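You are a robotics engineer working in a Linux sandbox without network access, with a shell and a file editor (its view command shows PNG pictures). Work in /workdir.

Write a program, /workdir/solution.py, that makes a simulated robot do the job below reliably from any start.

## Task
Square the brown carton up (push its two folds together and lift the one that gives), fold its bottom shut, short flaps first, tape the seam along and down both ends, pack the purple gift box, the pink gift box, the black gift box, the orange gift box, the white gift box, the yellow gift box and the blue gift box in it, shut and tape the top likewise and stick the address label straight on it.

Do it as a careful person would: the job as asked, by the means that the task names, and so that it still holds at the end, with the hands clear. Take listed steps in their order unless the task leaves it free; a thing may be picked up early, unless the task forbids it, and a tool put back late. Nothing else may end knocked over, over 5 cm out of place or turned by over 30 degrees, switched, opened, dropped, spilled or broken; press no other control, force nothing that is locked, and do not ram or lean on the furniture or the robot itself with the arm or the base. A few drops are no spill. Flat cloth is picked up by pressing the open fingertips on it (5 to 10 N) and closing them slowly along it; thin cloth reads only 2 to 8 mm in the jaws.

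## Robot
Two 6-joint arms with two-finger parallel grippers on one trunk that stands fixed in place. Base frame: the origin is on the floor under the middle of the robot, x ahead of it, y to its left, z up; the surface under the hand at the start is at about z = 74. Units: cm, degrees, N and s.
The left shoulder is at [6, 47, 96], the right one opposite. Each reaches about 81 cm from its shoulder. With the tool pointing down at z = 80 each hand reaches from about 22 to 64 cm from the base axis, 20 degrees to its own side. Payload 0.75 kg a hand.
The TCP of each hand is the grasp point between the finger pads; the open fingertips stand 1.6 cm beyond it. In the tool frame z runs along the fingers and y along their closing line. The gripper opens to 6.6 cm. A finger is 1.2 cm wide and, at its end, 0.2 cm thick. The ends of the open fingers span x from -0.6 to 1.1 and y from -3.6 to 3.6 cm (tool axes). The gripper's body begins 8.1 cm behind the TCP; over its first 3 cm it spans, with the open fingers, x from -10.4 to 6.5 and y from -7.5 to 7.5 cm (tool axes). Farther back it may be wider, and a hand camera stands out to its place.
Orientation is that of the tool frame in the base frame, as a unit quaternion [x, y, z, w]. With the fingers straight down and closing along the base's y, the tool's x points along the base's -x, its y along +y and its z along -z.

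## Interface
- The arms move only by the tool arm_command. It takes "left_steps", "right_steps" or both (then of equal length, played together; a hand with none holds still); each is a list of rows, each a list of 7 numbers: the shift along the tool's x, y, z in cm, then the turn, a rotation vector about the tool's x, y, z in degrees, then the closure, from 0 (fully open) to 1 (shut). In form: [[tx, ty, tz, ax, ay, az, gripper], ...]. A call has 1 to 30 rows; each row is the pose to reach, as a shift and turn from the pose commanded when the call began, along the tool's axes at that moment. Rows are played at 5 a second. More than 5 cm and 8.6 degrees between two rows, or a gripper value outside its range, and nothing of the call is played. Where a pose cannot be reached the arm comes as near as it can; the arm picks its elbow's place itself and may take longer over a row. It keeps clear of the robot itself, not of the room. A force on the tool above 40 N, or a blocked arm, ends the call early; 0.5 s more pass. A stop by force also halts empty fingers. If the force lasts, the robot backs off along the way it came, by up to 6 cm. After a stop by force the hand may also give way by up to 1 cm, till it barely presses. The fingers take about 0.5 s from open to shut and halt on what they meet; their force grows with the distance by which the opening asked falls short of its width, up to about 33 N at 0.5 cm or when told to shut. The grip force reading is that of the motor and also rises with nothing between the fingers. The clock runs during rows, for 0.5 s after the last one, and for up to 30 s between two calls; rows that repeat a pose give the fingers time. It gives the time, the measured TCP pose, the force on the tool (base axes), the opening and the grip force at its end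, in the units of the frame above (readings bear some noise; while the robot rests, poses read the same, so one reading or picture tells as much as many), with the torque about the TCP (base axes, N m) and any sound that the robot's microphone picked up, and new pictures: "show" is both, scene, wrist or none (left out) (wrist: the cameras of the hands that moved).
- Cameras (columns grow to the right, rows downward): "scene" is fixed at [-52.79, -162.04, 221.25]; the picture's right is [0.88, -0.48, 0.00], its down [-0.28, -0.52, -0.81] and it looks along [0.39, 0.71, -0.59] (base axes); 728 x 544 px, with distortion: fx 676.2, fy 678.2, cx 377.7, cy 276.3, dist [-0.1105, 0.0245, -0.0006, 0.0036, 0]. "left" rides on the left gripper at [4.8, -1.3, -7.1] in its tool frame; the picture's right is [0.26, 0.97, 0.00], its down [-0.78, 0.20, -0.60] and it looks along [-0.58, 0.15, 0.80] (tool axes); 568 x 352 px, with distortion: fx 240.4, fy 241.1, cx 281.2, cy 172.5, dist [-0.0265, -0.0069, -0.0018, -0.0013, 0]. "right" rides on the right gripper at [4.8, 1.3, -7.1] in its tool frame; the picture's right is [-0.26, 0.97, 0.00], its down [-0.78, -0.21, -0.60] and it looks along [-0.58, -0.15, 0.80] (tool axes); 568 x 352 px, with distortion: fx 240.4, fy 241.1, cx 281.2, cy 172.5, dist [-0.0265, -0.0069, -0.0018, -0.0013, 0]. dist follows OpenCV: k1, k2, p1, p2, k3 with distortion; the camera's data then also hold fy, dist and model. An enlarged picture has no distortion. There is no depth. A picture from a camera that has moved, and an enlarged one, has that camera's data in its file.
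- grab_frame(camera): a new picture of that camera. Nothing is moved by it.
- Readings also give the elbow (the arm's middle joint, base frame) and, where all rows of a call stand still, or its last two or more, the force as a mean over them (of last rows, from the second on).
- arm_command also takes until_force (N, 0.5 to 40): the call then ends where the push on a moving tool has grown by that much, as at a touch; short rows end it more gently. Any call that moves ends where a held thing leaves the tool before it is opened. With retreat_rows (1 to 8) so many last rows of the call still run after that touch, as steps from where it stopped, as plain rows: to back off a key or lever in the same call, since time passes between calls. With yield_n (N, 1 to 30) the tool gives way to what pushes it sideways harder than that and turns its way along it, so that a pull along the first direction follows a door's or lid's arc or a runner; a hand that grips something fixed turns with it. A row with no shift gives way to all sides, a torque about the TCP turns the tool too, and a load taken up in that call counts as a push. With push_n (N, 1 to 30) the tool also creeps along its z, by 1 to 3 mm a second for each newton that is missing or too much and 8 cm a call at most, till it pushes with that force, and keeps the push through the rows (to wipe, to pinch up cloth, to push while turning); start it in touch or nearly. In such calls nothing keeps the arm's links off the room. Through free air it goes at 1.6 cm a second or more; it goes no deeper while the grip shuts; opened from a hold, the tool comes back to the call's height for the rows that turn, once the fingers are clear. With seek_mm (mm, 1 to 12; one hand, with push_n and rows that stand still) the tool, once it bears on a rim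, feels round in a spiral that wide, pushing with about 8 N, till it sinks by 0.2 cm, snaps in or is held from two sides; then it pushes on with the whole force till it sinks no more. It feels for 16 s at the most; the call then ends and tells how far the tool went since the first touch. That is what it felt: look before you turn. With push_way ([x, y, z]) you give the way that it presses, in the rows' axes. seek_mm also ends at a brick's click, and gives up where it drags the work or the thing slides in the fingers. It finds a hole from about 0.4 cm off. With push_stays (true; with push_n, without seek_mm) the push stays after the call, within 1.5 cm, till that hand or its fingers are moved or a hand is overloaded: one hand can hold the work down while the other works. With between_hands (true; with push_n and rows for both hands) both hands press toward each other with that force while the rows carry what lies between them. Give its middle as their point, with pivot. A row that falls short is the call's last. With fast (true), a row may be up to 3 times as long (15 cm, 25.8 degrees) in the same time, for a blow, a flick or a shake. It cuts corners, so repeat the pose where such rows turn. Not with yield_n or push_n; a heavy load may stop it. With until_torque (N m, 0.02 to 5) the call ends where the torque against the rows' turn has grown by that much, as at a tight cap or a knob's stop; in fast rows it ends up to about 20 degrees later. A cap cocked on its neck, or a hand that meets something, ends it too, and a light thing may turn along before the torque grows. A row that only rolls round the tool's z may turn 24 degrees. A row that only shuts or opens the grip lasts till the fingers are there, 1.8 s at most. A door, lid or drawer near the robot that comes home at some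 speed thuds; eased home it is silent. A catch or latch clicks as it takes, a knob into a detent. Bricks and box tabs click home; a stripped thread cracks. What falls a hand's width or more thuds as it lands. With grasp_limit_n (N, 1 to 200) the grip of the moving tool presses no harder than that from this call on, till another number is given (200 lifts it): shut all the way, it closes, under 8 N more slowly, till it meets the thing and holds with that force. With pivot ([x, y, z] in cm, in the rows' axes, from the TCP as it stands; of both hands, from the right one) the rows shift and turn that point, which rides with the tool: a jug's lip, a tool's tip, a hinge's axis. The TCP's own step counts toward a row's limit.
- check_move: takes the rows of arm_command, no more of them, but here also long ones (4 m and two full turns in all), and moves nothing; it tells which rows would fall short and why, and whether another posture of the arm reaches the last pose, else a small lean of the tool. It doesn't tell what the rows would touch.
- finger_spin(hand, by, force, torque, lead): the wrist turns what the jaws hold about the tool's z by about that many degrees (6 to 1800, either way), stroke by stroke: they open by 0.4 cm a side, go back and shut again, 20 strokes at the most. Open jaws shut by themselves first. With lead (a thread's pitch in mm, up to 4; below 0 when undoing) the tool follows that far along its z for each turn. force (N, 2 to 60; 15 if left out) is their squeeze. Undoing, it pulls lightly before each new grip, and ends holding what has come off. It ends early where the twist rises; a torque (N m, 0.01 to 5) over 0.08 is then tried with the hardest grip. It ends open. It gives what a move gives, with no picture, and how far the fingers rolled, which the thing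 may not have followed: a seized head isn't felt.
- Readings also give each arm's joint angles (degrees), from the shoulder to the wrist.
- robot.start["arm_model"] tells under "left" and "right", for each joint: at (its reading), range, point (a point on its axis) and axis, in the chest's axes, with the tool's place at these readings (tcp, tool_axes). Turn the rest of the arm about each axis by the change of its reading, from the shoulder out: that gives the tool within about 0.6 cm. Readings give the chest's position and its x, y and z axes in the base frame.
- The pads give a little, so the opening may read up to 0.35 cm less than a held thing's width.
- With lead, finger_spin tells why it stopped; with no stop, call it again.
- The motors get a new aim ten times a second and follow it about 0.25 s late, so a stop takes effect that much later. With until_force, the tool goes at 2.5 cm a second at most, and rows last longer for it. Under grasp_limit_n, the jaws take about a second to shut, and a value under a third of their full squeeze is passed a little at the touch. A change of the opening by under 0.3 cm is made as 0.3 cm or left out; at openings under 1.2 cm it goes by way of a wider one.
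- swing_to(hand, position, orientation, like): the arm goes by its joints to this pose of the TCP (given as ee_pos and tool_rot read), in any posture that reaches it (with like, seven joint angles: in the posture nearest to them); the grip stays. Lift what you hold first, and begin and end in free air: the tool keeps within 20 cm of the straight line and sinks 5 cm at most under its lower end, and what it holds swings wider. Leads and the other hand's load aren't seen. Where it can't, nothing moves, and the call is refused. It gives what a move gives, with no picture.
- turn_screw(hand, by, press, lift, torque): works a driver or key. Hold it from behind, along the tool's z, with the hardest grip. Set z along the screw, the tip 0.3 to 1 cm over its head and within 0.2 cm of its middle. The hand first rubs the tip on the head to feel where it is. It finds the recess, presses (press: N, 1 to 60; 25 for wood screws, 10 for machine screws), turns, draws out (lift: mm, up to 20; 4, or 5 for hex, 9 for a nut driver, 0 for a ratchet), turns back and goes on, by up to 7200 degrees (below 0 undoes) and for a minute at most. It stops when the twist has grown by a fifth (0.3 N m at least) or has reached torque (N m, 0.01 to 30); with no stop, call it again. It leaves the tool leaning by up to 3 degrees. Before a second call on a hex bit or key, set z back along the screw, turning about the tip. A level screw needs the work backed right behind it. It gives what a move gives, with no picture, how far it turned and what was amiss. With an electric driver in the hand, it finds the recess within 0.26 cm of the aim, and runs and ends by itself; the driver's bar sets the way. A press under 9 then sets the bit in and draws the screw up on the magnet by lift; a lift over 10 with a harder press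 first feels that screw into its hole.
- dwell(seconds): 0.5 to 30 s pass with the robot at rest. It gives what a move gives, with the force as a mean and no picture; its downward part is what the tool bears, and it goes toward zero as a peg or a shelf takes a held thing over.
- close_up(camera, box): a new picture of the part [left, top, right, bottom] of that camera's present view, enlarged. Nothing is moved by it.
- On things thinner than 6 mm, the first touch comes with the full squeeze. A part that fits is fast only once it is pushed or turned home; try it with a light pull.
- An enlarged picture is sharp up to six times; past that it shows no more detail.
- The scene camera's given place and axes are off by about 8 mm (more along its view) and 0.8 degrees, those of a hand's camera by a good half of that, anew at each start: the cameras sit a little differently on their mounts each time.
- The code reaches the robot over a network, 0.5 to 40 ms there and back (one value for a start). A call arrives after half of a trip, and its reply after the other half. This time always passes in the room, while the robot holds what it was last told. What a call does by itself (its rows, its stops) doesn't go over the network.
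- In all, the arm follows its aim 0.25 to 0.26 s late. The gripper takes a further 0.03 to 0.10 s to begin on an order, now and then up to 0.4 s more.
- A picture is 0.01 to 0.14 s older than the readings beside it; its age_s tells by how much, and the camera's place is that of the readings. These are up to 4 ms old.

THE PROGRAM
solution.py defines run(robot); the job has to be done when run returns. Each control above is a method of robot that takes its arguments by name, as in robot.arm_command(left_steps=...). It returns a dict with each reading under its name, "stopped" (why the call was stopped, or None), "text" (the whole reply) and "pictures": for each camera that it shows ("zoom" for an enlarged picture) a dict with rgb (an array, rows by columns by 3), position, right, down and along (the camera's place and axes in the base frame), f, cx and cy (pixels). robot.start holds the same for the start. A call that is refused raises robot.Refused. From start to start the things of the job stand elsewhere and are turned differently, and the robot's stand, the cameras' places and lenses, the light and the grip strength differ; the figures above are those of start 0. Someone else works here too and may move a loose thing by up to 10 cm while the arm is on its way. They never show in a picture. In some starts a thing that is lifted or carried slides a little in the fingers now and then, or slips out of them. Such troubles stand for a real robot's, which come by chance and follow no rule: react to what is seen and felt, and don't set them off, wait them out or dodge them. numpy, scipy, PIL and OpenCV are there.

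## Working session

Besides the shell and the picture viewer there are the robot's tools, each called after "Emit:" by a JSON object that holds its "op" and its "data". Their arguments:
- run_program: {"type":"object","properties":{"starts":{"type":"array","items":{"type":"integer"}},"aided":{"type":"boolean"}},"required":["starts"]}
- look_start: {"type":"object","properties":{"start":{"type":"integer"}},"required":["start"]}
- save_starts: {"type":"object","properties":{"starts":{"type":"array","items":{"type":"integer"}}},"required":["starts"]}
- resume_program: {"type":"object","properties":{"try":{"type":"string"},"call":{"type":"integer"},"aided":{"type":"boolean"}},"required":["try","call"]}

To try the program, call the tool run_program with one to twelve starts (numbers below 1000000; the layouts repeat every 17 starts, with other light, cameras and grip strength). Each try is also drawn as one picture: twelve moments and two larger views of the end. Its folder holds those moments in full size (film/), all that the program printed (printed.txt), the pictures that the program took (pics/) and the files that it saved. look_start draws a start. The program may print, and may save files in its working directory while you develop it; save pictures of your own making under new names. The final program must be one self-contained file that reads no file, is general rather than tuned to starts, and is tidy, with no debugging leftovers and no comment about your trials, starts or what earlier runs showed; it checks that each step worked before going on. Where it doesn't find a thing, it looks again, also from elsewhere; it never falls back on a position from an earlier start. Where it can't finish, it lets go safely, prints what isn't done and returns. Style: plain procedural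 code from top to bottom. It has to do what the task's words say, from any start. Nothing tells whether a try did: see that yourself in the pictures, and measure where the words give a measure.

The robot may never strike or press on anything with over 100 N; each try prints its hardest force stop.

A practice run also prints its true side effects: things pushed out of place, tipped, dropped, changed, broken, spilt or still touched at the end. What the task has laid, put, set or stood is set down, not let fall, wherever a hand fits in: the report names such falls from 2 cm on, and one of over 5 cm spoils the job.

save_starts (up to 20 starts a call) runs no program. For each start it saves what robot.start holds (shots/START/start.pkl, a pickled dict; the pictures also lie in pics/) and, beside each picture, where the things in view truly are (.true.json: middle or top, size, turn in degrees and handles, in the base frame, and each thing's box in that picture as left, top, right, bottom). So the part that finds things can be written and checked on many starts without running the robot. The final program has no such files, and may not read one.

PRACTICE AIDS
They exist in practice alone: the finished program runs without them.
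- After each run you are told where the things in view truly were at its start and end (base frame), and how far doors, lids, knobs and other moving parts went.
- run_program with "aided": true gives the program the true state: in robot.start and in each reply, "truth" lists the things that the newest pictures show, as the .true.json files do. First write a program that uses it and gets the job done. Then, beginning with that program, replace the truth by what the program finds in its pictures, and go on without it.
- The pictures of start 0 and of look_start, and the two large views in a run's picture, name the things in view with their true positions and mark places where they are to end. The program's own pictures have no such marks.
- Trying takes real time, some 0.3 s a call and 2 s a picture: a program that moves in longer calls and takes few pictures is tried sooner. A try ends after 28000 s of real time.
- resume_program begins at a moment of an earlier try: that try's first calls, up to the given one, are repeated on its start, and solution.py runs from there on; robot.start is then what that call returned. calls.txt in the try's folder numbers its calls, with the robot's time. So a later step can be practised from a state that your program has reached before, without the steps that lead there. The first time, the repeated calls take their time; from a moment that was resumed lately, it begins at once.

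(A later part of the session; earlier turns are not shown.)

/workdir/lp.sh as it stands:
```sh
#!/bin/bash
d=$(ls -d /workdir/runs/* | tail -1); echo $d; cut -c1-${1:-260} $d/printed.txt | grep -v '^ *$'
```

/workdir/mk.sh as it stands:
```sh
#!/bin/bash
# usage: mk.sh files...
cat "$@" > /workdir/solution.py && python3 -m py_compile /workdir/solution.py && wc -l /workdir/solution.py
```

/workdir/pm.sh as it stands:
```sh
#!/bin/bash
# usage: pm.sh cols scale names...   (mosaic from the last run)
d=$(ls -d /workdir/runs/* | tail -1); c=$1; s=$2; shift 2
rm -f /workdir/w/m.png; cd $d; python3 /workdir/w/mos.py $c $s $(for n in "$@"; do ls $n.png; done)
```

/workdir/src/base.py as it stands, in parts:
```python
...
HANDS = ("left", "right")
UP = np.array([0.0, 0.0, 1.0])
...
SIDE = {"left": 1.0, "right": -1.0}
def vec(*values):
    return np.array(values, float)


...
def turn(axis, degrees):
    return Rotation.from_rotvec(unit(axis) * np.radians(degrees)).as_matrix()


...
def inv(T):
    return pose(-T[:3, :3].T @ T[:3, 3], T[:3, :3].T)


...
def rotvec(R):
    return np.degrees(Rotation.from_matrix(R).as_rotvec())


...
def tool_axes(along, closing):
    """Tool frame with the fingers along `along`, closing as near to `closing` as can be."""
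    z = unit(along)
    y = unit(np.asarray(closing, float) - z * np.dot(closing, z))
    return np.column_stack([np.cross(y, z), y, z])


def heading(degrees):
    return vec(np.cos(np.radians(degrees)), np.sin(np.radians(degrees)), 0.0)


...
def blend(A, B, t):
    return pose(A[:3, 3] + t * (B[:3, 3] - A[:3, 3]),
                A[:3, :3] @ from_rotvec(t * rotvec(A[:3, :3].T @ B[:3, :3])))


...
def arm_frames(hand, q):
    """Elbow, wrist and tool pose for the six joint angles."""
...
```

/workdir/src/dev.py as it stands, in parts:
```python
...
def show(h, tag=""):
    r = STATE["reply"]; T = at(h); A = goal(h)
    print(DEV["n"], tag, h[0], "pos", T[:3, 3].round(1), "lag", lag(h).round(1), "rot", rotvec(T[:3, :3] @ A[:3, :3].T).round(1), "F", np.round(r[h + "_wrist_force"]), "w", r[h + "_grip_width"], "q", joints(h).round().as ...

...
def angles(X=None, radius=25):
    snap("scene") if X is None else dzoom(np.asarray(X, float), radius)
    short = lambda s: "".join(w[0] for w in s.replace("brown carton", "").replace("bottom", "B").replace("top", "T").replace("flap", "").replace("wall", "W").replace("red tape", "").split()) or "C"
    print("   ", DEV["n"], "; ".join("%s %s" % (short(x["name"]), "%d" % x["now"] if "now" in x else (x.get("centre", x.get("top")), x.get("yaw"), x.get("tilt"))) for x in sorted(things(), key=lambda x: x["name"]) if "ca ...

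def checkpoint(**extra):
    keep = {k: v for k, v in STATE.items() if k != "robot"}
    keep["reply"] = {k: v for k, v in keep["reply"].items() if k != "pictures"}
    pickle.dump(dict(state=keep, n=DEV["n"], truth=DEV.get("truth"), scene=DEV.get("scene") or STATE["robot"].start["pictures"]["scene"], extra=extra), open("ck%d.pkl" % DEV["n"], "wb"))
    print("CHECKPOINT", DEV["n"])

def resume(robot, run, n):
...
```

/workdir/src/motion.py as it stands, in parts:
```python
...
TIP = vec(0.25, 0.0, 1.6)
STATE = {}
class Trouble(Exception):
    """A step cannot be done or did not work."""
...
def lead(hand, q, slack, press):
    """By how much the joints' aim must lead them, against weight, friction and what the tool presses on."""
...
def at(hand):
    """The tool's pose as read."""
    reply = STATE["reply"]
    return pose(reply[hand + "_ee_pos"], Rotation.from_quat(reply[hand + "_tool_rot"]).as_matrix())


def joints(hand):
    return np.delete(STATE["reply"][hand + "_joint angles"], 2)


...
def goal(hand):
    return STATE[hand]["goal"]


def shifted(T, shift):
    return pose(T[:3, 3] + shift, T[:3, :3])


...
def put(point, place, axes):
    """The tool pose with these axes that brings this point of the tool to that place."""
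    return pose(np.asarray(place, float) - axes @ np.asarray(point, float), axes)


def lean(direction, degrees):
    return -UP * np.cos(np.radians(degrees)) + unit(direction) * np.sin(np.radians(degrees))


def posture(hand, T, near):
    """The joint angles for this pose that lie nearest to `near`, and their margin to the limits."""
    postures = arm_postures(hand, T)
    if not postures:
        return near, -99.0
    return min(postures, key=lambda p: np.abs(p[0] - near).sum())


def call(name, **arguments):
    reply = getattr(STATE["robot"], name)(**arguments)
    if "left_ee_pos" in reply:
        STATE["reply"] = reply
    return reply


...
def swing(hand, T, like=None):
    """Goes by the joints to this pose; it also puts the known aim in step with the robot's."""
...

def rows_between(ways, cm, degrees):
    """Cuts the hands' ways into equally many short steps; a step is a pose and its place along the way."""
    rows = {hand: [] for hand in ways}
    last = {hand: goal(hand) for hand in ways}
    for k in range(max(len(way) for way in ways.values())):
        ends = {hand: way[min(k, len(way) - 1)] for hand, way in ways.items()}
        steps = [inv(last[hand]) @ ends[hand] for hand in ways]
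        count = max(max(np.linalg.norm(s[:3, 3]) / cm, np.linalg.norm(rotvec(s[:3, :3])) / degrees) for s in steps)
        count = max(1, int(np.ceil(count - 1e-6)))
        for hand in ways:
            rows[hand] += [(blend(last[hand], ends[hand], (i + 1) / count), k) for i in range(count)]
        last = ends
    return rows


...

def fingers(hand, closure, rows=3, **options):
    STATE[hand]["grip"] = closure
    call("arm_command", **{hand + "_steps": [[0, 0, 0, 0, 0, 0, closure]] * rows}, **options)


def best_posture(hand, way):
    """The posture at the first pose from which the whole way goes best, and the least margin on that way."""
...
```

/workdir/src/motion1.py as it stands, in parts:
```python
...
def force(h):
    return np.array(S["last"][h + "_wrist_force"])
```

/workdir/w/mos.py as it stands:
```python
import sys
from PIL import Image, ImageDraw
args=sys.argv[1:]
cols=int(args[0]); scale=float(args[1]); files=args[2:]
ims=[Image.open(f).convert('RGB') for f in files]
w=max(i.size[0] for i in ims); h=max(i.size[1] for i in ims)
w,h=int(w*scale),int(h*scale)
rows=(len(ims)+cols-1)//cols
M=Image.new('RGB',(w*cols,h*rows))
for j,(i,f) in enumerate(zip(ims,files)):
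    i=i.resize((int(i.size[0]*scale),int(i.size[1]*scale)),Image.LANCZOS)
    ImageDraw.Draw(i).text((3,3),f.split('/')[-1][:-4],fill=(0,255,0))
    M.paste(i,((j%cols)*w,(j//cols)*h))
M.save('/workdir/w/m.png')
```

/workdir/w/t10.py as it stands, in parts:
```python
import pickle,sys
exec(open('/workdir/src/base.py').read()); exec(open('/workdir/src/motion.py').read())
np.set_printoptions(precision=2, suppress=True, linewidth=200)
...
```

```bash
cd /workdir && ./lp.sh 170 | grep -v " pos "; ./pm.sh 4 0.5 'z05[2-9]' 'z0[67]?'
```

```text
/workdir/runs/035_start14
1 None -99.0
-1 [ 84.92   1.62 127.57 -99.21  61.88  43.97] 24.807427127054623
    42 C ([40.9, -1.3, 76.9], -94.0, 12); bB -1; bT 0; bW 94; fB 1; lB 0; rB 0; rW 85
    44 C ([32.5, -2.4, 87.2], -95.0, 56); bB 0; bW 94; fB 1; i ([37.2, -2.8, 95.8], -95.0, None); lB 0; rB 0; rW 85
    46 C ([28.9, -3.7, 92.0], -95.0, 97); bB -2; bW 94; fB 1; i ([38.1, -4.4, 95.3], -95.0, None); lB 0; rB 0; rW 85
    48 C ([30.4, -3.8, 87.7], -95.0, 90); bB 0; bW 94; fB 1; i ([39.1, -4.5, 92.2], -95.0, None); lB 0; rB 0; rW 85
    51 C ([30.4, -3.8, 87.6], -95.0, 90); bB 0; bW 94; fB 1; i ([39.0, -4.6, 92.1], -95.0, None); lB 0; rB 0; rW 85
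CHECKPOINT 51
left 1 [  33.59   15.5    74.13 -149.34  -77.58   20.57] 25.659668809997243
left -1 [33.32 16.47 72.71 30.66 78.1  20.57] 35.519468513719204
right 1 [ 25.16  -6.29 101.97  29.08  66.87  27.39] 35.18348363228621
right -1 [  25.67   -7.05  102.8  -151.05  -66.57   27.84] 23.950551131050474
CHECKPOINT 55
    57 C ([30.4, -3.8, 87.6], -95.0, 90); bB 0; fB 1; i ([39.0, -4.6, 92.1], -95.0, None); lB 0; lW 85; rB 0; rW 85
    59 C ([30.7, -3.9, 87.6], -95.0, 90); bB 0; fB 0; i ([39.3, -4.6, 92.1], -95.0, None); lB 24; lW 85; rB 24; rW 85
    61 C ([30.8, -4.1, 87.6], -95.0, 90); bB -1; fB -1; i ([39.4, -4.9, 92.1], -95.0, None); lB 56; lW 86; rB 54; rW 86
    63 C ([30.6, -4.5, 87.6], -95.0, 90); bB -1; fB -1; i ([39.2, -5.3, 92.1], -95.0, None); lB 86; lW 87; rB 83; rW 87
    65 C ([30.5, -4.5, 87.6], -95.0, 90); bB -1; bW 92; i ([39.2, -5.3, 92.1], -95.0, None); lB 108; lW 87; rB 101; rW 87
    67 C ([30.5, -4.5, 87.6], -95.0, 90); bW 92; fB -1; i ([39.2, -5.3, 92.1], -95.0, None); lB 113; lW 87; rB 118; rW 87
CHECKPOINT 67
TROUBLE 67 row 1 steps farther than a row can; nothing moved
```

View /workdir/w/m.png

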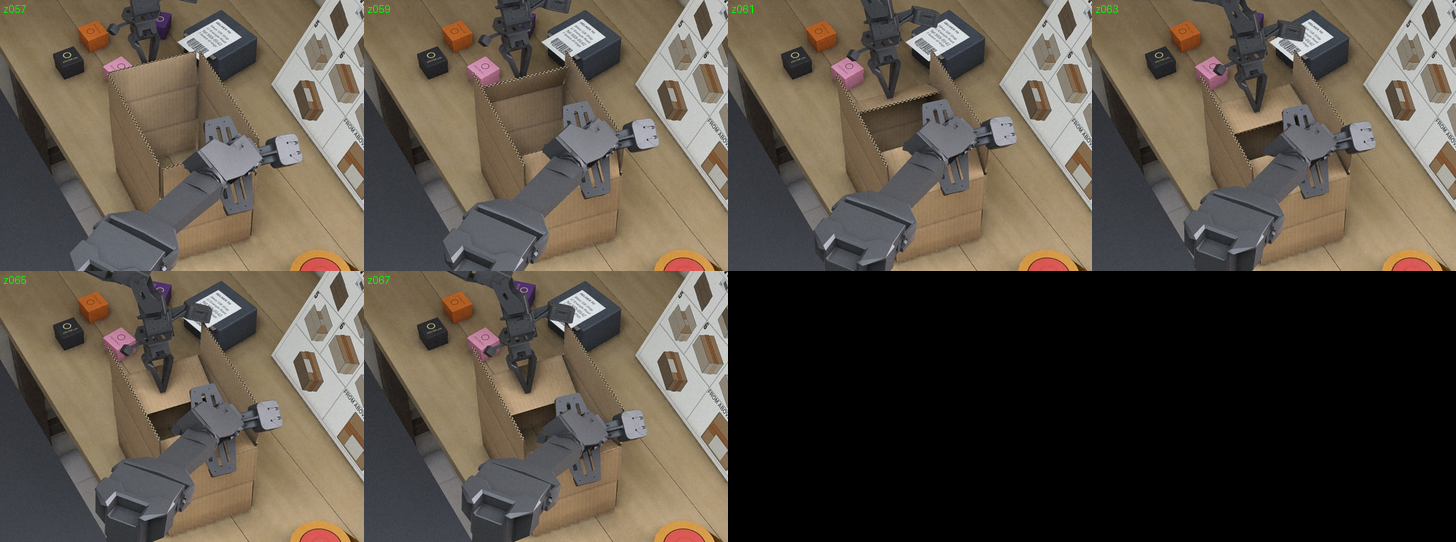

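```bash
cd /workdir && python3 - <<'E'
s=open('src/motion.py').read()
a=s.index("def rows_between"); b=s.index("def fingers")
new='''def steps_needed(starts, ends, cm, degrees):
    steps = [inv(A) @ B for A, B in zip(starts, ends)]
    longest = max(max(np.linalg.norm(s[:3, 3]) / cm, np.linalg.norm(rotvec(s[:3, :3])) / degrees) for s in steps)
    return max(1, int(np.ceil(longest - 1e-6)))


def next_row(hand, last, T, press):
    q, margin = posture(hand, T, last["q"])
    if margin < -3:
        raise Trouble("the %s hand cannot reach %s" % (hand, T[:3, 3].round()))
    slack = np.clip(last["slack"] + (q - last["q"]) / 0.15, -1, 1)
    return dict(goal=T, q=q, slack=slack, aim=arm_frames(hand, q + lead(hand, q, slack, press))[2])


def plan_rows(ways, cm, degrees, press):
    """Cuts the hands' ways into short rows that are played together."""
    rows = [{hand: STATE[hand] for hand in ways}]
    for k in range(max(len(way) for way in ways.values())):
        starts = {hand: rows[-1][hand]["goal"] for hand in ways}
        ends = {hand: way[min(k, len(way) - 1)] for hand, way in ways.items()}
        count = steps_needed(starts.values(), ends.values(), cm, degrees)
        for i in range(count):
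            last, row = rows[-1], {}
            for hand in ways:
                pressing = press[hand][k] if isinstance(press.get(hand), list) else press.get(hand)
                row[hand] = next_row(hand, last[hand], blend(starts[hand], ends[hand], (i + 1) / count), pressing)
            parts = steps_needed([last[hand]["aim"] for hand in ways], [row[hand]["aim"] for hand in ways], 4.8, 8.3)
            rows += [{hand: dict(row[hand], aim=blend(last[hand]["aim"], row[hand]["aim"], (j + 1) / parts)) for hand in ways}
                     for j in range(parts)]
    return rows[1:]


def move(left=None, right=None, cm=3.0, degrees=6.5, press=None, hold=0, **options):
    """Takes the hands through poses in straight lines. `press` gives, by hand, a point of the tool and its force."""
    ways = {hand: way if isinstance(way, list) else [way] for hand, way in zip(HANDS, (left, right)) if way is not None}
    rows = plan_rows(ways, cm, degrees, press or {})
    rows += rows[-1:] * hold
    for first in range(0, len(rows), 30):
        part, steps = rows[first:first + 30], {}
        for hand in ways:
            relative = [inv(STATE[hand]["aim"]) @ row[hand]["aim"] for row in part]
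            steps[hand + "_steps"] = [[*T[:3, 3].tolist(), *rotvec(T[:3, :3]).tolist(), STATE[hand]["grip"]] for T in relative]
        reply = call("arm_command", **steps, **options)
        for hand in ways:
            STATE[hand].update(part[-1][hand])
        if reply["stopped"]:
            print("stopped:", reply["stopped"])
            for hand in ways:
                swing(hand, at(hand), joints(hand))
            return False
    return True


'''
open('src/motion.py','w').write(s[:a]+new+s[b:])
E
cat > w/e19.py <<'E'

def flap_tips(hinge, n, angles_, r):
    return [hinge + r * (UP * np.cos(a) + n * np.sin(a)) + 0.5 * (UP * np.sin(a) - n * np.cos(a)) for a in np.radians(angles_)]

def trial(robot):
    resume(robot, 35, 67)
    mid = vec(39.15, -5.6, 92.75); u = heading(85); v = heading(-5)
    move(left=shifted(goal("left"), UP * 5), right=shifted(goal("right"), UP * 5), cm=1); angles(mid, 22)
    move(left=shifted(goal("left"), UP * 10 + u * 5), right=shifted(goal("right"), UP * 10 - u * 5)); angles(mid, 22)
    ways = {}
    for h in HANDS:
        s = SIDE[h]; n = s * v
        best = None
        for roll in (1, -1):
            R = tool_axes(lean(-s * u, 35), roll * u)
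            W = [put(TIP, p, R) for p in flap_tips(mid - 8.55 * n + s * 2.5 * u, n, np.arange(-30, 91, 10), 6.3)]
            W = [shifted(W[0], UP * 6)] + W
            q, m = best_posture(h, W); print(h, roll, q, m)
            m -= np.abs(q - STATE[h]["q"]).max() / 10 if q is not None else 0
            if best is None or m > best[0]: best = m, q, W
        ways[h] = best[2]
        swing(h, best[2][0], best[1])
    L, R = ways["left"], ways["right"]
    checkpoint()
    for a, b in ((1, 3), (3, 6), (6, 9), (9, 12), (12, 14)):
        move(left=L[a:b], right=R[a:b], cm=1.0); show("left"); show("right"); angles(mid, 22)
    checkpoint()
    move(left=shifted(L[-1], UP * 10 + u * 5), right=shifted(R[-1], UP * 10 - u * 15)); angles(mid, 22)
    call("dwell", seconds=10); angles(mid, 22)
    checkpoint()
E
./mk.sh src/base.py src/motion.py src/dev.py w/e19.py
```

```text
413 /workdir/solution.py
```

Emit:
{"op": "resume_program", "data": {"try": "035_start14", "call": 67, "aided": true}}

```text
start 14: the program ran to its end; ended at 119 s after 24 calls; force stops 2, the hardest at 40 N; side effects: none; picture: runs/036_start14/film.png
truly, at the start (base frame, cm): brown carton middle [45.9, 2.7, 74.2], turned -89.0 degrees; purple gift box middle [57.8, 40.5, 75.9], turned -136.0 degrees; brown carton inside top [41.4, 2.6, 82.8], turned -89.0 degrees; pink gift box middle [43.4, 30.6, 75.9], turned -79.0 degrees; black gift box middle [35.3, 38.9, 75.9], turned 1.0 degrees; orange gift box middle [43.5, 44.0, 75.9], turned 94.0 degrees; white gift box middle [33.1, -46.1, 75.9], turned 173.0 degrees; yellow gift box middle [46.2, -47.7, 75.9], turned 86.0 degrees; blue gift box middle [57.9, -45.5, 75.9], turned 121.0 degrees; address label middle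 [62.5, 25.3, 81.5], turned -79.0 degrees; brown carton left bottom flap middle [36.9, 6.1, 74.9], turned to 0.0 degrees (shut 90.0, open 0.0); brown carton back bottom flap middle [36.8, -14.4, 75.2], turned to 0.0 degrees (shut 90.0, open 0.0); brown carton left wall middle [45.9, 6.2, 74.9], turned to 2.0 degrees (shut 90.0, open 0.0); brown carton right bottom flap middle [37.2, -17.9, 74.5], turned to -0.0 degrees (shut 90.0, open 0.0); brown carton front bottom flap middle [36.5, 2.5, 74.2], turned to 0.0 degrees (shut 90.0, open 0.0); brown carton back wall middle [46.2, -14.3, 75.2], turned to 178.0 degrees (shut 90.0, open 0.0)
truly, at the end (base frame, cm): brown carton middle [34.0, -3.2, 87.6], turned -133.0 degrees; purple gift box middle [57.8, 40.5, 75.9], turned -136.0 degrees; brown carton inside top [40.3, -9.2, 92.1], turned -133.0 degrees; pink gift box middle [43.4, 30.6, 75.9], turned -79.0 degrees; black gift box middle [35.3, 38.9, 75.9], turned 1.0 degrees; orange gift box middle [43.5, 44.0, 75.9], turned 94.0 degrees; white gift box middle [33.1, -46.1, 75.9], turned 173.0 degrees; yellow gift box middle [46.2, -47.7, 75.9], turned 86.0 degrees; blue gift box middle [57.8, -46.2, 75.9], turned 118.0 degrees; address label middle [62.5, 25.3, 81.5], turned -79.0 degrees; brown carton front bottom flap middle [34.1, -3.3, 97.0], turned to 1.4 degrees (shut 90.0, open 0.0); brown carton back bottom flap middle [46.2, -15.5, 97.0], turned to 1.5 degrees (shut 90.0, open 0.0); brown carton left bottom flap middle [45.9, -3.1, 94.5], turned to 59.3 degrees (shut 90.0, open 0.0); brown carton right bottom flap middle [34.4, -15.6, 94.5], turned to 60.2 degrees (shut 90.0, open 0.0); brown carton right wall middle [31.8, -18.3, 87.6], turned to 88.2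 degrees (shut 90.0, open 0.0); brown carton back wall middle [46.3, -15.5, 87.6], turned to 91.8 degrees (shut 90.0, open 0.0)
truly, parts that move: brown carton left bottom flap turns from 90 (shut) to 0 (open) degrees: 0 at the start, 0 to 112.9 on the way, 59.3 at the end; brown carton back bottom flap turns from 90 (shut) to 0 (open) degrees: 0 at the start, -2.8 to 4.7 on the way, 1.5 at the end; brown carton left wall turns from 90 (shut) to 0 (open) degrees: 2 at the start, 2 to 90 on the way, 88.2 at the end; brown carton right bottom flap turns from 90 (shut) to 0 (open) degrees: -0 at the start, -0.5 to 118.5 on the way, 60.2 at the end; brown carton front bottom flap turns from 90 (shut) to 0 (open) degrees: 0 at the start, -1.8 to 4.8 on the way, 1.4 at the end; brown carton back wall turns from 90 (shut) to 0 (open) degrees: 178 at the start, 89.9 to 178 on the way, 91.8 at the end; brown carton back top flap turns from 90 (shut) to 0 (open) degrees: 0 at the start, 0 to 0 on the way, 0 at the end; brown carton right wall turns from 90 (shut) to 0 (open) degrees: 85.5 at the start, 85.4 to 90.1 on the way, 88.2 at the end
3 -14.8 100.4] lag [ 0. -0.  0.] rot [0. 0. 0.] F [3. 1. 1.] w 0.0 q [29 16 86 31 52 28]
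    83 C ([32.8, -4.8, 87.6], -116.0, 90); bB 4; bW 90; fB 4; i ([40.6, -8.6, 92.1], -116.0, None); lB 59; lW 89; rB 60
stopped: stopped in row 9 (right hand): the force on the tool passed its limit at 40 N (the readings are from after the stop); the commanded pose is now the measured one
86  l pos [ 33.2  -3.2 100.3] lag [-0.1  0.   0. ] rot [ 0.1 -0.  -0.1] F [ 0. -0.  1.] w 0.0 q [53 25 73 31 58 31]
86  r pos [ 48.6 -15.  100. ] lag [ 0.  -0.1 -0. ] rot [-0.1  0.   0. ] F [ 1.  0. -1.] w 0.0 q [28 16 89 32 48 27]
    87 C ([32.9, -4.9, 87.6], -116.0, 90); bB 3; bW 89; fB 4; i ([40.7, -8.7, 92.1], -116.0, None); lB 59; rB 60; rW 90
CHECKPOINT 87
    89 C ([34.0, -3.2, 87.6], -133.0, 90); bB 1; fB 1; i ([40.3, -9.2, 92.1], -133.0, None); lB 59; lW 88; rB 60; rW 88
    91 C ([34.0, -3.2, 87.6], -133.0, 90); bB 1; bW 91; fB 1; i ([40.3, -9.2, 92.1], -133.0, None); lB 59; rB 60; rW 88
CHECKPOINT 91
```

```bash
cd /workdir && ./lp.sh 170 | head -18; ./pm.sh 5 0.42 'z0*'
```

```text
/workdir/runs/036_start14
    69 C ([30.6, -4.4, 87.6], -95.0, 90); bB 0; fB -1; i ([39.2, -5.2, 92.1], -95.0, None); lB 76; lW 87; rB 70; rW 87
    71 C ([30.6, -4.4, 87.6], -95.0, 90); bB 0; fB -1; i ([39.2, -5.2, 92.1], -95.0, None); lB 59; lW 87; rB 60; rW 87
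left 1 [58.39 14.28 79.47 23.48 59.14 46.11] 36.649610789176066
left -1 [  58.92   13.68   80.32   23.29   58.69 -133.44] 25.457220184514938
right 1 [29.98 32.66 50.42 28.86 76.83 33.34] 29.151092633159095
right -1 [  30.3    31.48   52.43 -151.15  -75.95   33.22] 23.85163116870143
CHECKPOINT 73
74  l pos [28.5 -1.3 99.7] lag [-0.1 -0.  -0.1] rot [ 0.4  0.2 -0.1] F [-5.  5. -1.] w 0.0 q [58 17 86 26 52 40]
74  r pos [ 50.3 -10.   99.8] lag [ 0.1  0.  -0. ] rot [ 0.1 -0.   0.1] F [10.  6.  1.] w 0.0 q [31 31 64 31 66 27]
    75 C ([30.6, -4.4, 87.6], -95.0, 90); bB 0; bW 92; fB 0; i ([39.2, -5.2, 92.1], -95.0, None); lB 59; lW 87; rB 60
76  l pos [ 31.   -1.6 100.4] lag [-0.8 -0.1  0. ] rot [-0.   0.8 -0.2] F [-13.  13.   0.] w 0.0 q [55 20 80 28 55 39]
76  r pos [ 48.1 -10.9 100.3] lag [ 1.2 -1.1 -0. ] rot [-0.3 -1.  -1.1] F [16. -0.  2.] w 0.0 q [31 25 73 30 62 28]
    77 C ([31.2, -3.8, 87.6], -105.0, 90); bB 4; bW 90; fB 4; i ([39.5, -6.1, 92.1], -105.0, None); lB 59; rB 60; rW 89
78  l pos [ 32.4  -2.5 100.5] lag [-2.5 -0.7  1.3] rot [-0.8  1.8 -1.2] F [-26.  22.   7.] w 0.0 q [53 24 75 29 58 37]
78  r pos [ 48.1 -13.4 100.3] lag [ 4.3 -4.   1.1] rot [-0.2 -3.2 -6.1] F [ 28. -12.   7.] w 0.0 q [30 19 82 29 56 28]
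    79 C ([32.1, -4.4, 87.6], -112.0, 90); bB 4; bW 90; fB 4; i ([40.1, -7.7, 92.1], -112.0, None); lB 59; lW 89; rB 60
stopped: stopped in row 6 (left hand): the force on the tool passed its limit at 40 N (the readings are from after the stop); the commanded pose is now the measured one
```

View /workdir/w/m.png

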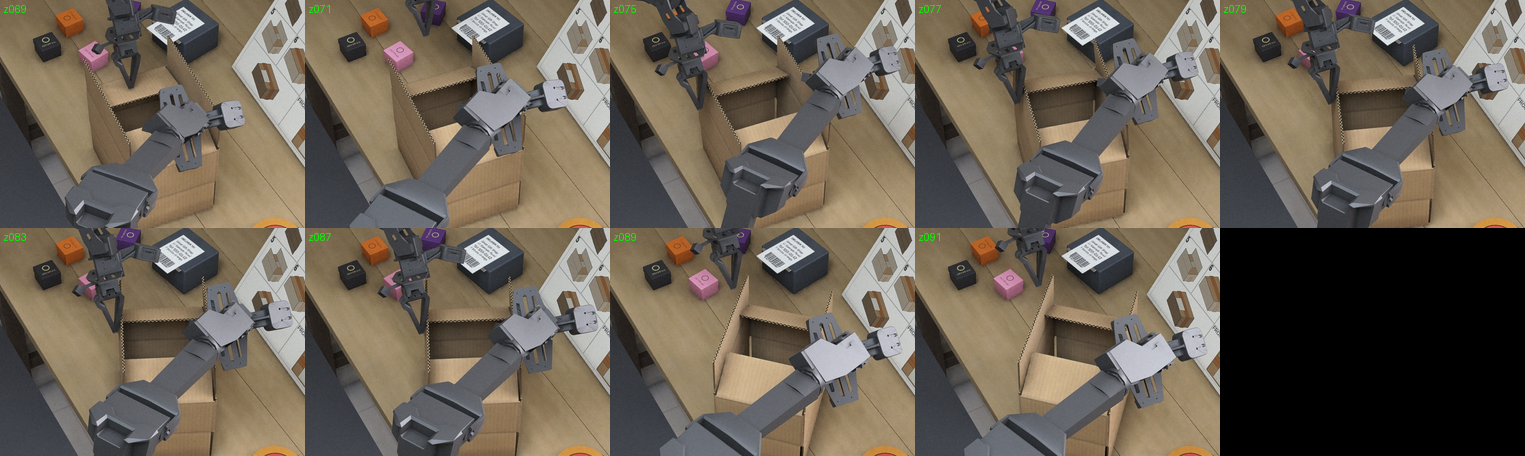

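```bash
cd /workdir
cat > w/e20.py <<'E'

def flap_tips(hinge, n, angles_, r):
    return [hinge + r * (UP * np.cos(a) + n * np.sin(a)) + 0.5 * (UP * np.sin(a) - n * np.cos(a)) for a in np.radians(angles_)]

def trial(robot):
    resume(robot, 35, 55)
    mid = vec(39.15, -5.3, 92.4); u = heading(85); v = heading(-5)
    A = np.arange(-20, 171, 10)
    ways = {}
    for h in HANDS:
        s = SIDE[h]; n = -s * u
        R0 = tool_axes(-UP, turn(UP, 45 * s) @ u)
        W = [put(TIP, p, turn(np.cross(n, UP), np.interp(a, [0, 90, 165], [30, 20, -12])) @ R0) for a, p in zip(A, flap_tips(mid - 12.1 * n, n, A, 6.0))]
        ways[h] = W
        print(h, best_posture(h, [goal(h)] + W), W[0][:3, 2], W[0][:3, 0])
    L, R = ways["left"], ways["right"]
    move(left=shifted(L[0], 8 * UP), right=shifted(R[0], 8 * UP))
    for a, b in ((0, 12), (12, 15), (15, 17), (17, 19), (19, 20)):
        move(left=L[a:b], right=R[a:b], cm=1.0); show("left"); show("right"); angles(mid, 22)
    checkpoint()
    move(left=L[10:][::-1] + [shifted(L[10], UP * 10 + u * 5)], right=R[10:][::-1] + [shifted(R[10], UP * 10 - u * 5)]); angles(mid, 22)
    call("dwell", seconds=10); angles(mid, 22)
    checkpoint()
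E
./mk.sh src/base.py src/motion.py src/dev.py w/e20.py
```

```text
406 /workdir/solution.py
```

Emit:
{"op": "resume_program", "data": {"try": "035_start14", "call": 55, "aided": true}}

```text
start 14: the program ran to its end; ended at 106 s after 15 calls; force stops 0; side effects: none; picture: runs/037_start14/film.png
truly, at the start (base frame, cm): brown carton middle [45.9, 2.7, 74.2], turned -89.0 degrees; purple gift box middle [57.8, 40.5, 75.9], turned -136.0 degrees; brown carton inside top [41.4, 2.6, 82.8], turned -89.0 degrees; pink gift box middle [43.4, 30.6, 75.9], turned -79.0 degrees; black gift box middle [35.3, 38.9, 75.9], turned 1.0 degrees; orange gift box middle [43.5, 44.0, 75.9], turned 94.0 degrees; white gift box middle [33.1, -46.1, 75.9], turned 173.0 degrees; yellow gift box middle [46.2, -47.7, 75.9], turned 86.0 degrees; blue gift box middle [57.9, -45.5, 75.9], turned 121.0 degrees; address label middle [62.5, 25.3, 81.5], turned -79.0 degrees; brown carton left bottom flap middle [36.9, 6.1, 74.9], turned to 0.0 degrees (shut 90.0, open 0.0); brown carton back bottom flap middle [36.8, -14.4, 75.2], turned to 0.0 degrees (shut 90.0, open 0.0); brown carton left wall middle [45.9, 6.2, 74.9], turned to 2.0 degrees (shut 90.0, open 0.0); brown carton right bottom flap middle [37.2, -17.9, 74.5], turned to -0.0 degrees (shut 90.0, open 0.0); brown carton front bottom flap middle [36.5, 2.5, 74.2], turned to 0.0 degrees (shut 90.0, open 0.0); brown carton back wall middle [46.2, -14.3, 75.2], turned to 178.0 degrees (shut 90.0, open 0.0)
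truly, at the end (base frame, cm): brown carton middle [30.2, -4.4, 87.6], turned -95.0 degrees; purple gift box middle [57.8, 40.5, 75.9], turned -136.0 degrees; brown carton inside top [38.8, -5.2, 92.1], turned -95.0 degrees; pink gift box middle [43.4, 30.6, 75.9], turned -79.0 degrees; black gift box middle [35.3, 38.9, 75.9], turned 1.0 degrees; orange gift box middle [43.5, 44.0, 75.9], turned 94.0 degrees; white gift box middle [33.1, -46.1, 75.9], turned 173.0 degrees; yellow gift box middle [46.2, -47.7, 75.9], turned 86.0 degrees; blue gift box middle [57.8, -46.2, 75.9], turned 118.0 degrees; address label middle [62.5, 25.3, 81.5], turned -79.0 degrees; brown carton left bottom flap middle [39.4, 2.3, 92.1], turned to 92.3 degrees (shut 90.0, open 0.0); brown carton right bottom flap middle [38.2, -13.4, 92.1], turned to 93.5 degrees (shut 90.0, open 0.0); brown carton back bottom flap middle [47.5, -6.7, 97.0], turned to -1.5 degrees (shut 90.0, open 0.0); brown carton front bottom flap middle [30.1, -4.4, 97.0], turned to -1.5 degrees (shut 90.0, open 0.0); brown carton left wall middle [39.9, 6.6, 87.6], turned to 87.7 degrees (shut 90.0, open 0.0); brown carton right wall middle [37.6, -17.6, 87.6], turned to 87.7 degrees (shut 90.0, open 0.0)
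truly, parts that move: brown carton left bottom flap turns from 90 (shut) to 0 (open) degrees: 0 at the start, 0 to 164.6 on the way, 92.3 at the end; brown carton back bottom flap turns from 90 (shut) to 0 (open) degrees: 0 at the start, -2.8 to 0 on the way, -1.5 at the end; brown carton left wall turns from 90 (shut) to 0 (open) degrees: 2 at the start, 2 to 87.7 on the way, 87.7 at the end; brown carton right bottom flap turns from 90 (shut) to 0 (open) degrees: -0 at the start, -0.5 to 160.3 on the way, 93.5 at the end; brown carton front bottom flap turns from 90 (shut) to 0 (open) degrees: 0 at the start, -1.5 to 1.1 on the way, -1.5 at the end; brown carton back wall turns from 90 (shut) to 0 (open) degrees: 178 at the start, 92.3 to 178 on the way, 92.4 at the end; brown carton back top flap turns from 90 (shut) to 0 (open) degrees: 0 at the start, 0 to 0 on the way, 0 at the end; brown carton right wall turns from 90 (shut) to 0 (open) degrees: 85.5 at the start, 85.4 to 87.7 on the way, 87.7 at the end
34; lT 0; lW 87; rB 130; rW 87
63  l pos [40.   3.8 88.8] lag [-0.2 -0.3  0.3] rot [-0.9 -0.3  0.2] F [-8. 10. -0.] w 0.0 q [54 52 41 -6 94 94]
63  r pos [ 38.5 -14.4  88.7] lag [-0.   0.3  0.2] rot [ 0.8 -0.1  0.1] F [-4. -2.  1.] w 0.0 q [48 30 80 -6 77 99]
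    64 C ([30.1, -4.4, 87.6], -95.0, 90); i ([38.8, -5.2, 92.1], -95.0, None); lB 154; lT 0; lW 87; rB 150; rT -1; rW 87
65  l pos [39.9  4.6 88.3] lag [-0.3 -0.4  0.1] rot [-0.5 -0.  -0. ] F [  7. -14.   0.] w 0.0 q [54 52 42 -8 95 94]
65  r pos [ 38.4 -15.2  88.4] lag [-0.1  0.5  0.2] rot [ 0.6 -0.2  0.2] F [0. 3. 4.] w 0.0 q [48 31 81 -7 78 99]
    66 C ([30.1, -4.4, 87.6], -95.0, 90); i ([38.7, -5.1, 92.1], -95.0, None); lB 164; lT 0; lW 87; rB 160; rT -1; rW 87
CHECKPOINT 66
    68 C ([30.2, -4.4, 87.6], -95.0, 90); bB -1; fB -1; i ([38.8, -5.2, 92.1], -95.0, None); lB 92; lW 87; rB 93; rW 87
    70 C ([30.2, -4.4, 87.6], -95.0, 90); bB -1; fB -1; i ([38.8, -5.2, 92.1], -95.0, None); lB 92; lW 87; rB 93; rW 87
CHECKPOINT 70
```

```bash
cd /workdir && ./lp.sh 170 | head -14; ./pm.sh 4 0.45 'z0*'
```

```text
/workdir/runs/037_start14
left (array([33.32, 16.47, 72.71, 30.66, 78.1 , 20.57]), np.float64(17.791399174056266)) [-0.04 -0.5  -0.87] [-0.76 -0.55  0.35]
right (array([ 25.16,  -6.29, 101.97,  29.08,  66.87,  27.39]), np.float64(34.50998438344598)) [ 0.04  0.5  -0.87] [-0.65  0.67  0.35]
57  l pos [40.5  1.7 94.8] lag [0.6 0.2 0.5] rot [-0.1 -0.7  0.8] F [-5. 10.  2.] w 0.0 q [48 35 62 15 69 85]
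57  r pos [ 38.9 -12.2  94.6] lag [ 0.2 -0.1  0.3] rot [ 0.1 -0.3 -0.3] F [-3. -5.  2.] w 0.0 q [41 16 92 16 57 84]
    58 C ([30.3, -4.4, 87.6], -95.0, 90); bB -1; fB -1; i ([39.0, -5.2, 92.1], -95.0, None); lB 86; lW 87; rB 84; rW 87
59  l pos [40.2  1.7 91.9] lag [ 0.3 -0.   0.5] rot [-0.7 -0.5  0.2] F [-6.  9.  2.] w 0.0 q [51 43 52  5 80 91]
59  r pos [ 38.8 -12.2  91.8] lag [0.1 0.1 0.4] rot [ 0.8 -0.5  0.1] F [-4. -4.  4.] w 0.0 q [45 23 86  5 65 92]
    60 C ([30.3, -4.4, 87.6], -95.0, 90); bB -1; bW 92; i ([38.9, -5.2, 92.1], -95.0, None); lB 115; lW 87; rB 111; rW 87
61  l pos [40.   2.4 90.2] lag [ 0.  -0.2  0.4] rot [-0.7 -0.3  0.2] F [-5.  9.  2.] w 0.0 q [53 48 46 -1 87 93]
61  r pos [ 38.6 -13.   90.1] lag [-0.   0.3  0.3] rot [ 0.8 -0.5 -0. ] F [-4. -3.  1.] w 0.0 q [46 27 83 -1 71 97]
    62 C ([30.1, -4.4, 87.6], -95.0, 90); bW 92; i ([38.8, -5.2, 92.1], -95.0, None); lB 134; lT 0; lW 87; rB 130; rW 87
63  l pos [40.   3.8 88.8] lag [-0.2 -0.3  0.3] rot [-0.9 -0.3  0.2] F [-8. 10. -0.] w 0.0 q [54 52 41 -6 94 94]
63  r pos [ 38.5 -14.4  88.7] lag [-0.   0.3  0.2] rot [ 0.8 -0.1  0.1] F [-4. -2.  1.] w 0.0 q [48 30 80 -6 77 99]
```

View /workdir/w/m.png

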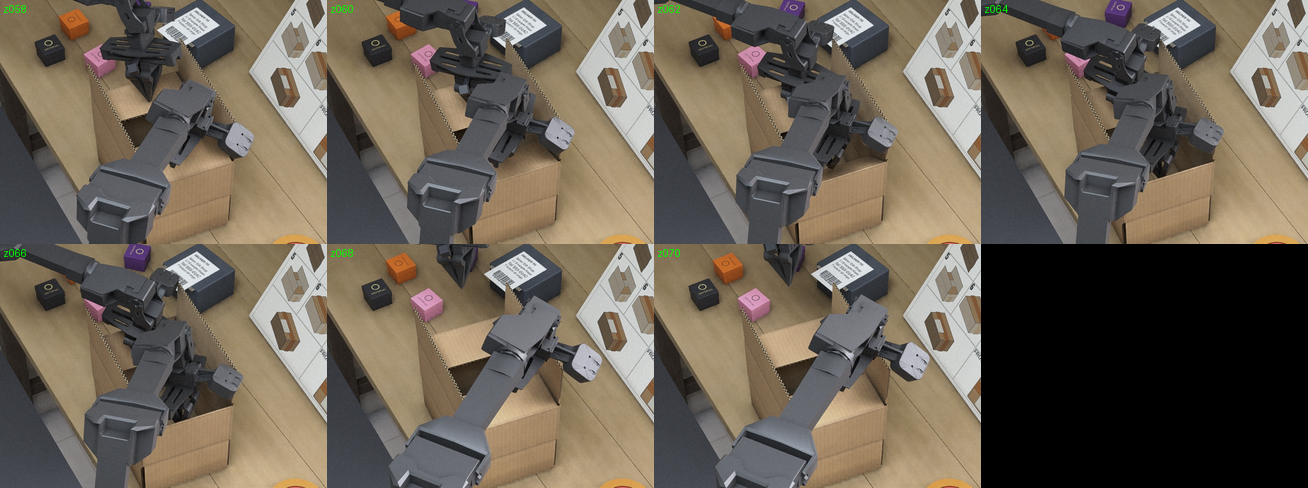

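```bash
cd /workdir
cat > w/e21.py <<'E'

def trial(robot):
    resume(robot, 35, 67)
    mid = vec(39.15, -5.6, 92.75); u = heading(85); v = heading(-5)
    L, R = goal("left"), goal("right")
    for k in range(2):
        call("dwell", seconds=30); angles(mid, 22)
        move(left=shifted(L, UP * 10), right=shifted(R, UP * 10)); angles(mid, 22)
        call("dwell", seconds=5); angles(mid, 22)
        move(left=L, right=R, cm=1.5)
    for k in range(4):
        move(left=[shifted(L, UP * 9), L], right=[shifted(R, UP * 9), R], cm=2)
    angles(mid, 22)
    move(left=shifted(L, UP * 10), right=shifted(R, UP * 10)); angles(mid, 22)
    call("dwell", seconds=30); angles(mid, 22)
E
./mk.sh src/base.py src/motion.py src/dev.py w/e21.py
```

```text
398 /workdir/solution.py
```

Emit:
{"op": "resume_program", "data": {"try": "035_start14", "call": 67, "aided": true}}

```text
start 14: the program ran to its end; ended at 210 s after 23 calls; force stops 0; side effects: none; picture: runs/038_start14/film.png
truly, at the start (base frame, cm): brown carton middle [45.9, 2.7, 74.2], turned -89.0 degrees; purple gift box middle [57.8, 40.5, 75.9], turned -136.0 degrees; brown carton inside top [41.4, 2.6, 82.8], turned -89.0 degrees; pink gift box middle [43.4, 30.6, 75.9], turned -79.0 degrees; black gift box middle [35.3, 38.9, 75.9], turned 1.0 degrees; orange gift box middle [43.5, 44.0, 75.9], turned 94.0 degrees; white gift box middle [33.1, -46.1, 75.9], turned 173.0 degrees; yellow gift box middle [46.2, -47.7, 75.9], turned 86.0 degrees; blue gift box middle [57.9, -45.5, 75.9], turned 121.0 degrees; address label middle [62.5, 25.3, 81.5], turned -79.0 degrees; brown carton left bottom flap middle [36.9, 6.1, 74.9], turned to 0.0 degrees (shut 90.0, open 0.0);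 brown carton back bottom flap middle [36.8, -14.4, 75.2], turned to 0.0 degrees (shut 90.0, open 0.0); brown carton left wall middle [45.9, 6.2, 74.9], turned to 2.0 degrees (shut 90.0, open 0.0); brown carton right bottom flap middle [37.2, -17.9, 74.5], turned to -0.0 degrees (shut 90.0, open 0.0); brown carton front bottom flap middle [36.5, 2.5, 74.2], turned to 0.0 degrees (shut 90.0, open 0.0); brown carton back wall middle [46.2, -14.3, 75.2], turned to 178.0 degrees (shut 90.0, open 0.0)
truly, at the end (base frame, cm): brown carton middle [30.2, -3.6, 87.6], turned -96.0 degrees; purple gift box middle [57.8, 40.5, 75.9], turned -136.0 degrees; brown carton inside top [38.8, -4.6, 92.1], turned -96.0 degrees; pink gift box middle [43.4, 30.6, 75.9], turned -79.0 degrees; black gift box middle [35.3, 38.9, 75.9], turned 1.0 degrees; orange gift box middle [43.5, 44.0, 75.9], turned 94.0 degrees; white gift box middle [33.1, -46.1, 75.9], turned 173.0 degrees; yellow gift box middle [46.2, -47.7, 75.9], turned 86.0 degrees; blue gift box middle [57.8, -46.2, 75.9], turned 118.0 degrees; address label middle [62.5, 25.3, 81.5], turned -79.0 degrees; brown carton left bottom flap middle [39.6, 3.2, 93.8], turned to 70.1 degrees (shut 90.0, open 0.0); brown carton right bottom flap middle [38.0, -12.9, 93.5], turned to 74.1 degrees (shut 90.0, open 0.0); brown carton back bottom flap middle [47.4, -6.2, 97.0], turned to -0.2 degrees (shut 90.0, open 0.0); brown carton front bottom flap middle [30.1, -3.6, 97.0], turned to -1.4 degrees (shut 90.0, open 0.0); brown carton left wall middle [40.2, 7.2, 87.6], turned to 87.7 degrees (shut 90.0, open 0.0); brown carton right wall middle [37.4, -17.0, 87.6], turned to 87.7 degrees (shut 90.0, open 0.0)
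truly, parts that move: brown carton left bottom flap turns from 90 (shut) to 0 (open) degrees: 0 at the start, 0 to 116.9 on the way, 70.1 at the end; brown carton back bottom flap turns from 90 (shut) to 0 (open) degrees: 0 at the start, -0.2 to 1.1 on the way, -0.2 at the end; brown carton left wall turns from 90 (shut) to 0 (open) degrees: 2 at the start, 2 to 87.8 on the way, 87.7 at the end; brown carton right bottom flap turns from 90 (shut) to 0 (open) degrees: -0 at the start, -0 to 122.9 on the way, 74.1 at the end; brown carton front bottom flap turns from 90 (shut) to 0 (open) degrees: 0 at the start, -1.5 to 0 on the way, -1.4 at the end; brown carton back wall turns from 90 (shut) to 0 (open) degrees: 178 at the start, 92.2 to 178 on the way, 92.3 at the end; brown carton right wall turns from 90 (shut) to 0 (open) degrees: 87.7 at the start, 87.7 to 87.8 on the way, 87.7 at the end
5.0, None); lB 116; lW 87; rB 122; rW 87
    71 C ([30.4, -4.1, 87.6], -96.0, 90); bB 1; fB -1; i ([39.1, -4.9, 92.1], -96.0, None); lB 70; lW 87; rB 83; rW 87
    73 C ([30.4, -4.1, 87.6], -96.0, 90); bB 1; fB -1; i ([39.1, -4.9, 92.1], -96.0, None); lB 70; lW 87; rB 83; rW 87
    76 C ([30.6, -4.1, 87.6], -95.0, 90); bW 92; fB -1; i ([39.2, -4.9, 92.1], -95.0, None); lB 116; lW 87; rB 122; rW 87
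    78 C ([30.4, -3.9, 87.6], -96.0, 90); bB 1; fB -1; i ([39.0, -4.7, 92.1], -96.0, None); lB 70; lW 87; rB 83; rW 87
    80 C ([30.4, -3.9, 87.6], -96.0, 90); bB 1; fB -1; i ([39.0, -4.7, 92.1], -96.0, None); lB 70; lW 87; rB 83; rW 87
    86 C ([30.3, -3.7, 87.6], -96.0, 90); bW 92; fB -1; i ([39.0, -4.6, 92.1], -96.0, None); lB 115; lW 87; rB 122; rW 87
    88 C ([30.2, -3.6, 87.6], -96.0, 90); bB 0; fB -1; i ([38.8, -4.6, 92.1], -96.0, None); lB 70; lW 87; rB 74; rW 87
    90 C ([30.2, -3.6, 87.6], -96.0, 90); bB 0; fB -1; i ([38.8, -4.6, 92.1], -96.0, None); lB 70; lW 87; rB 74; rW 87
```

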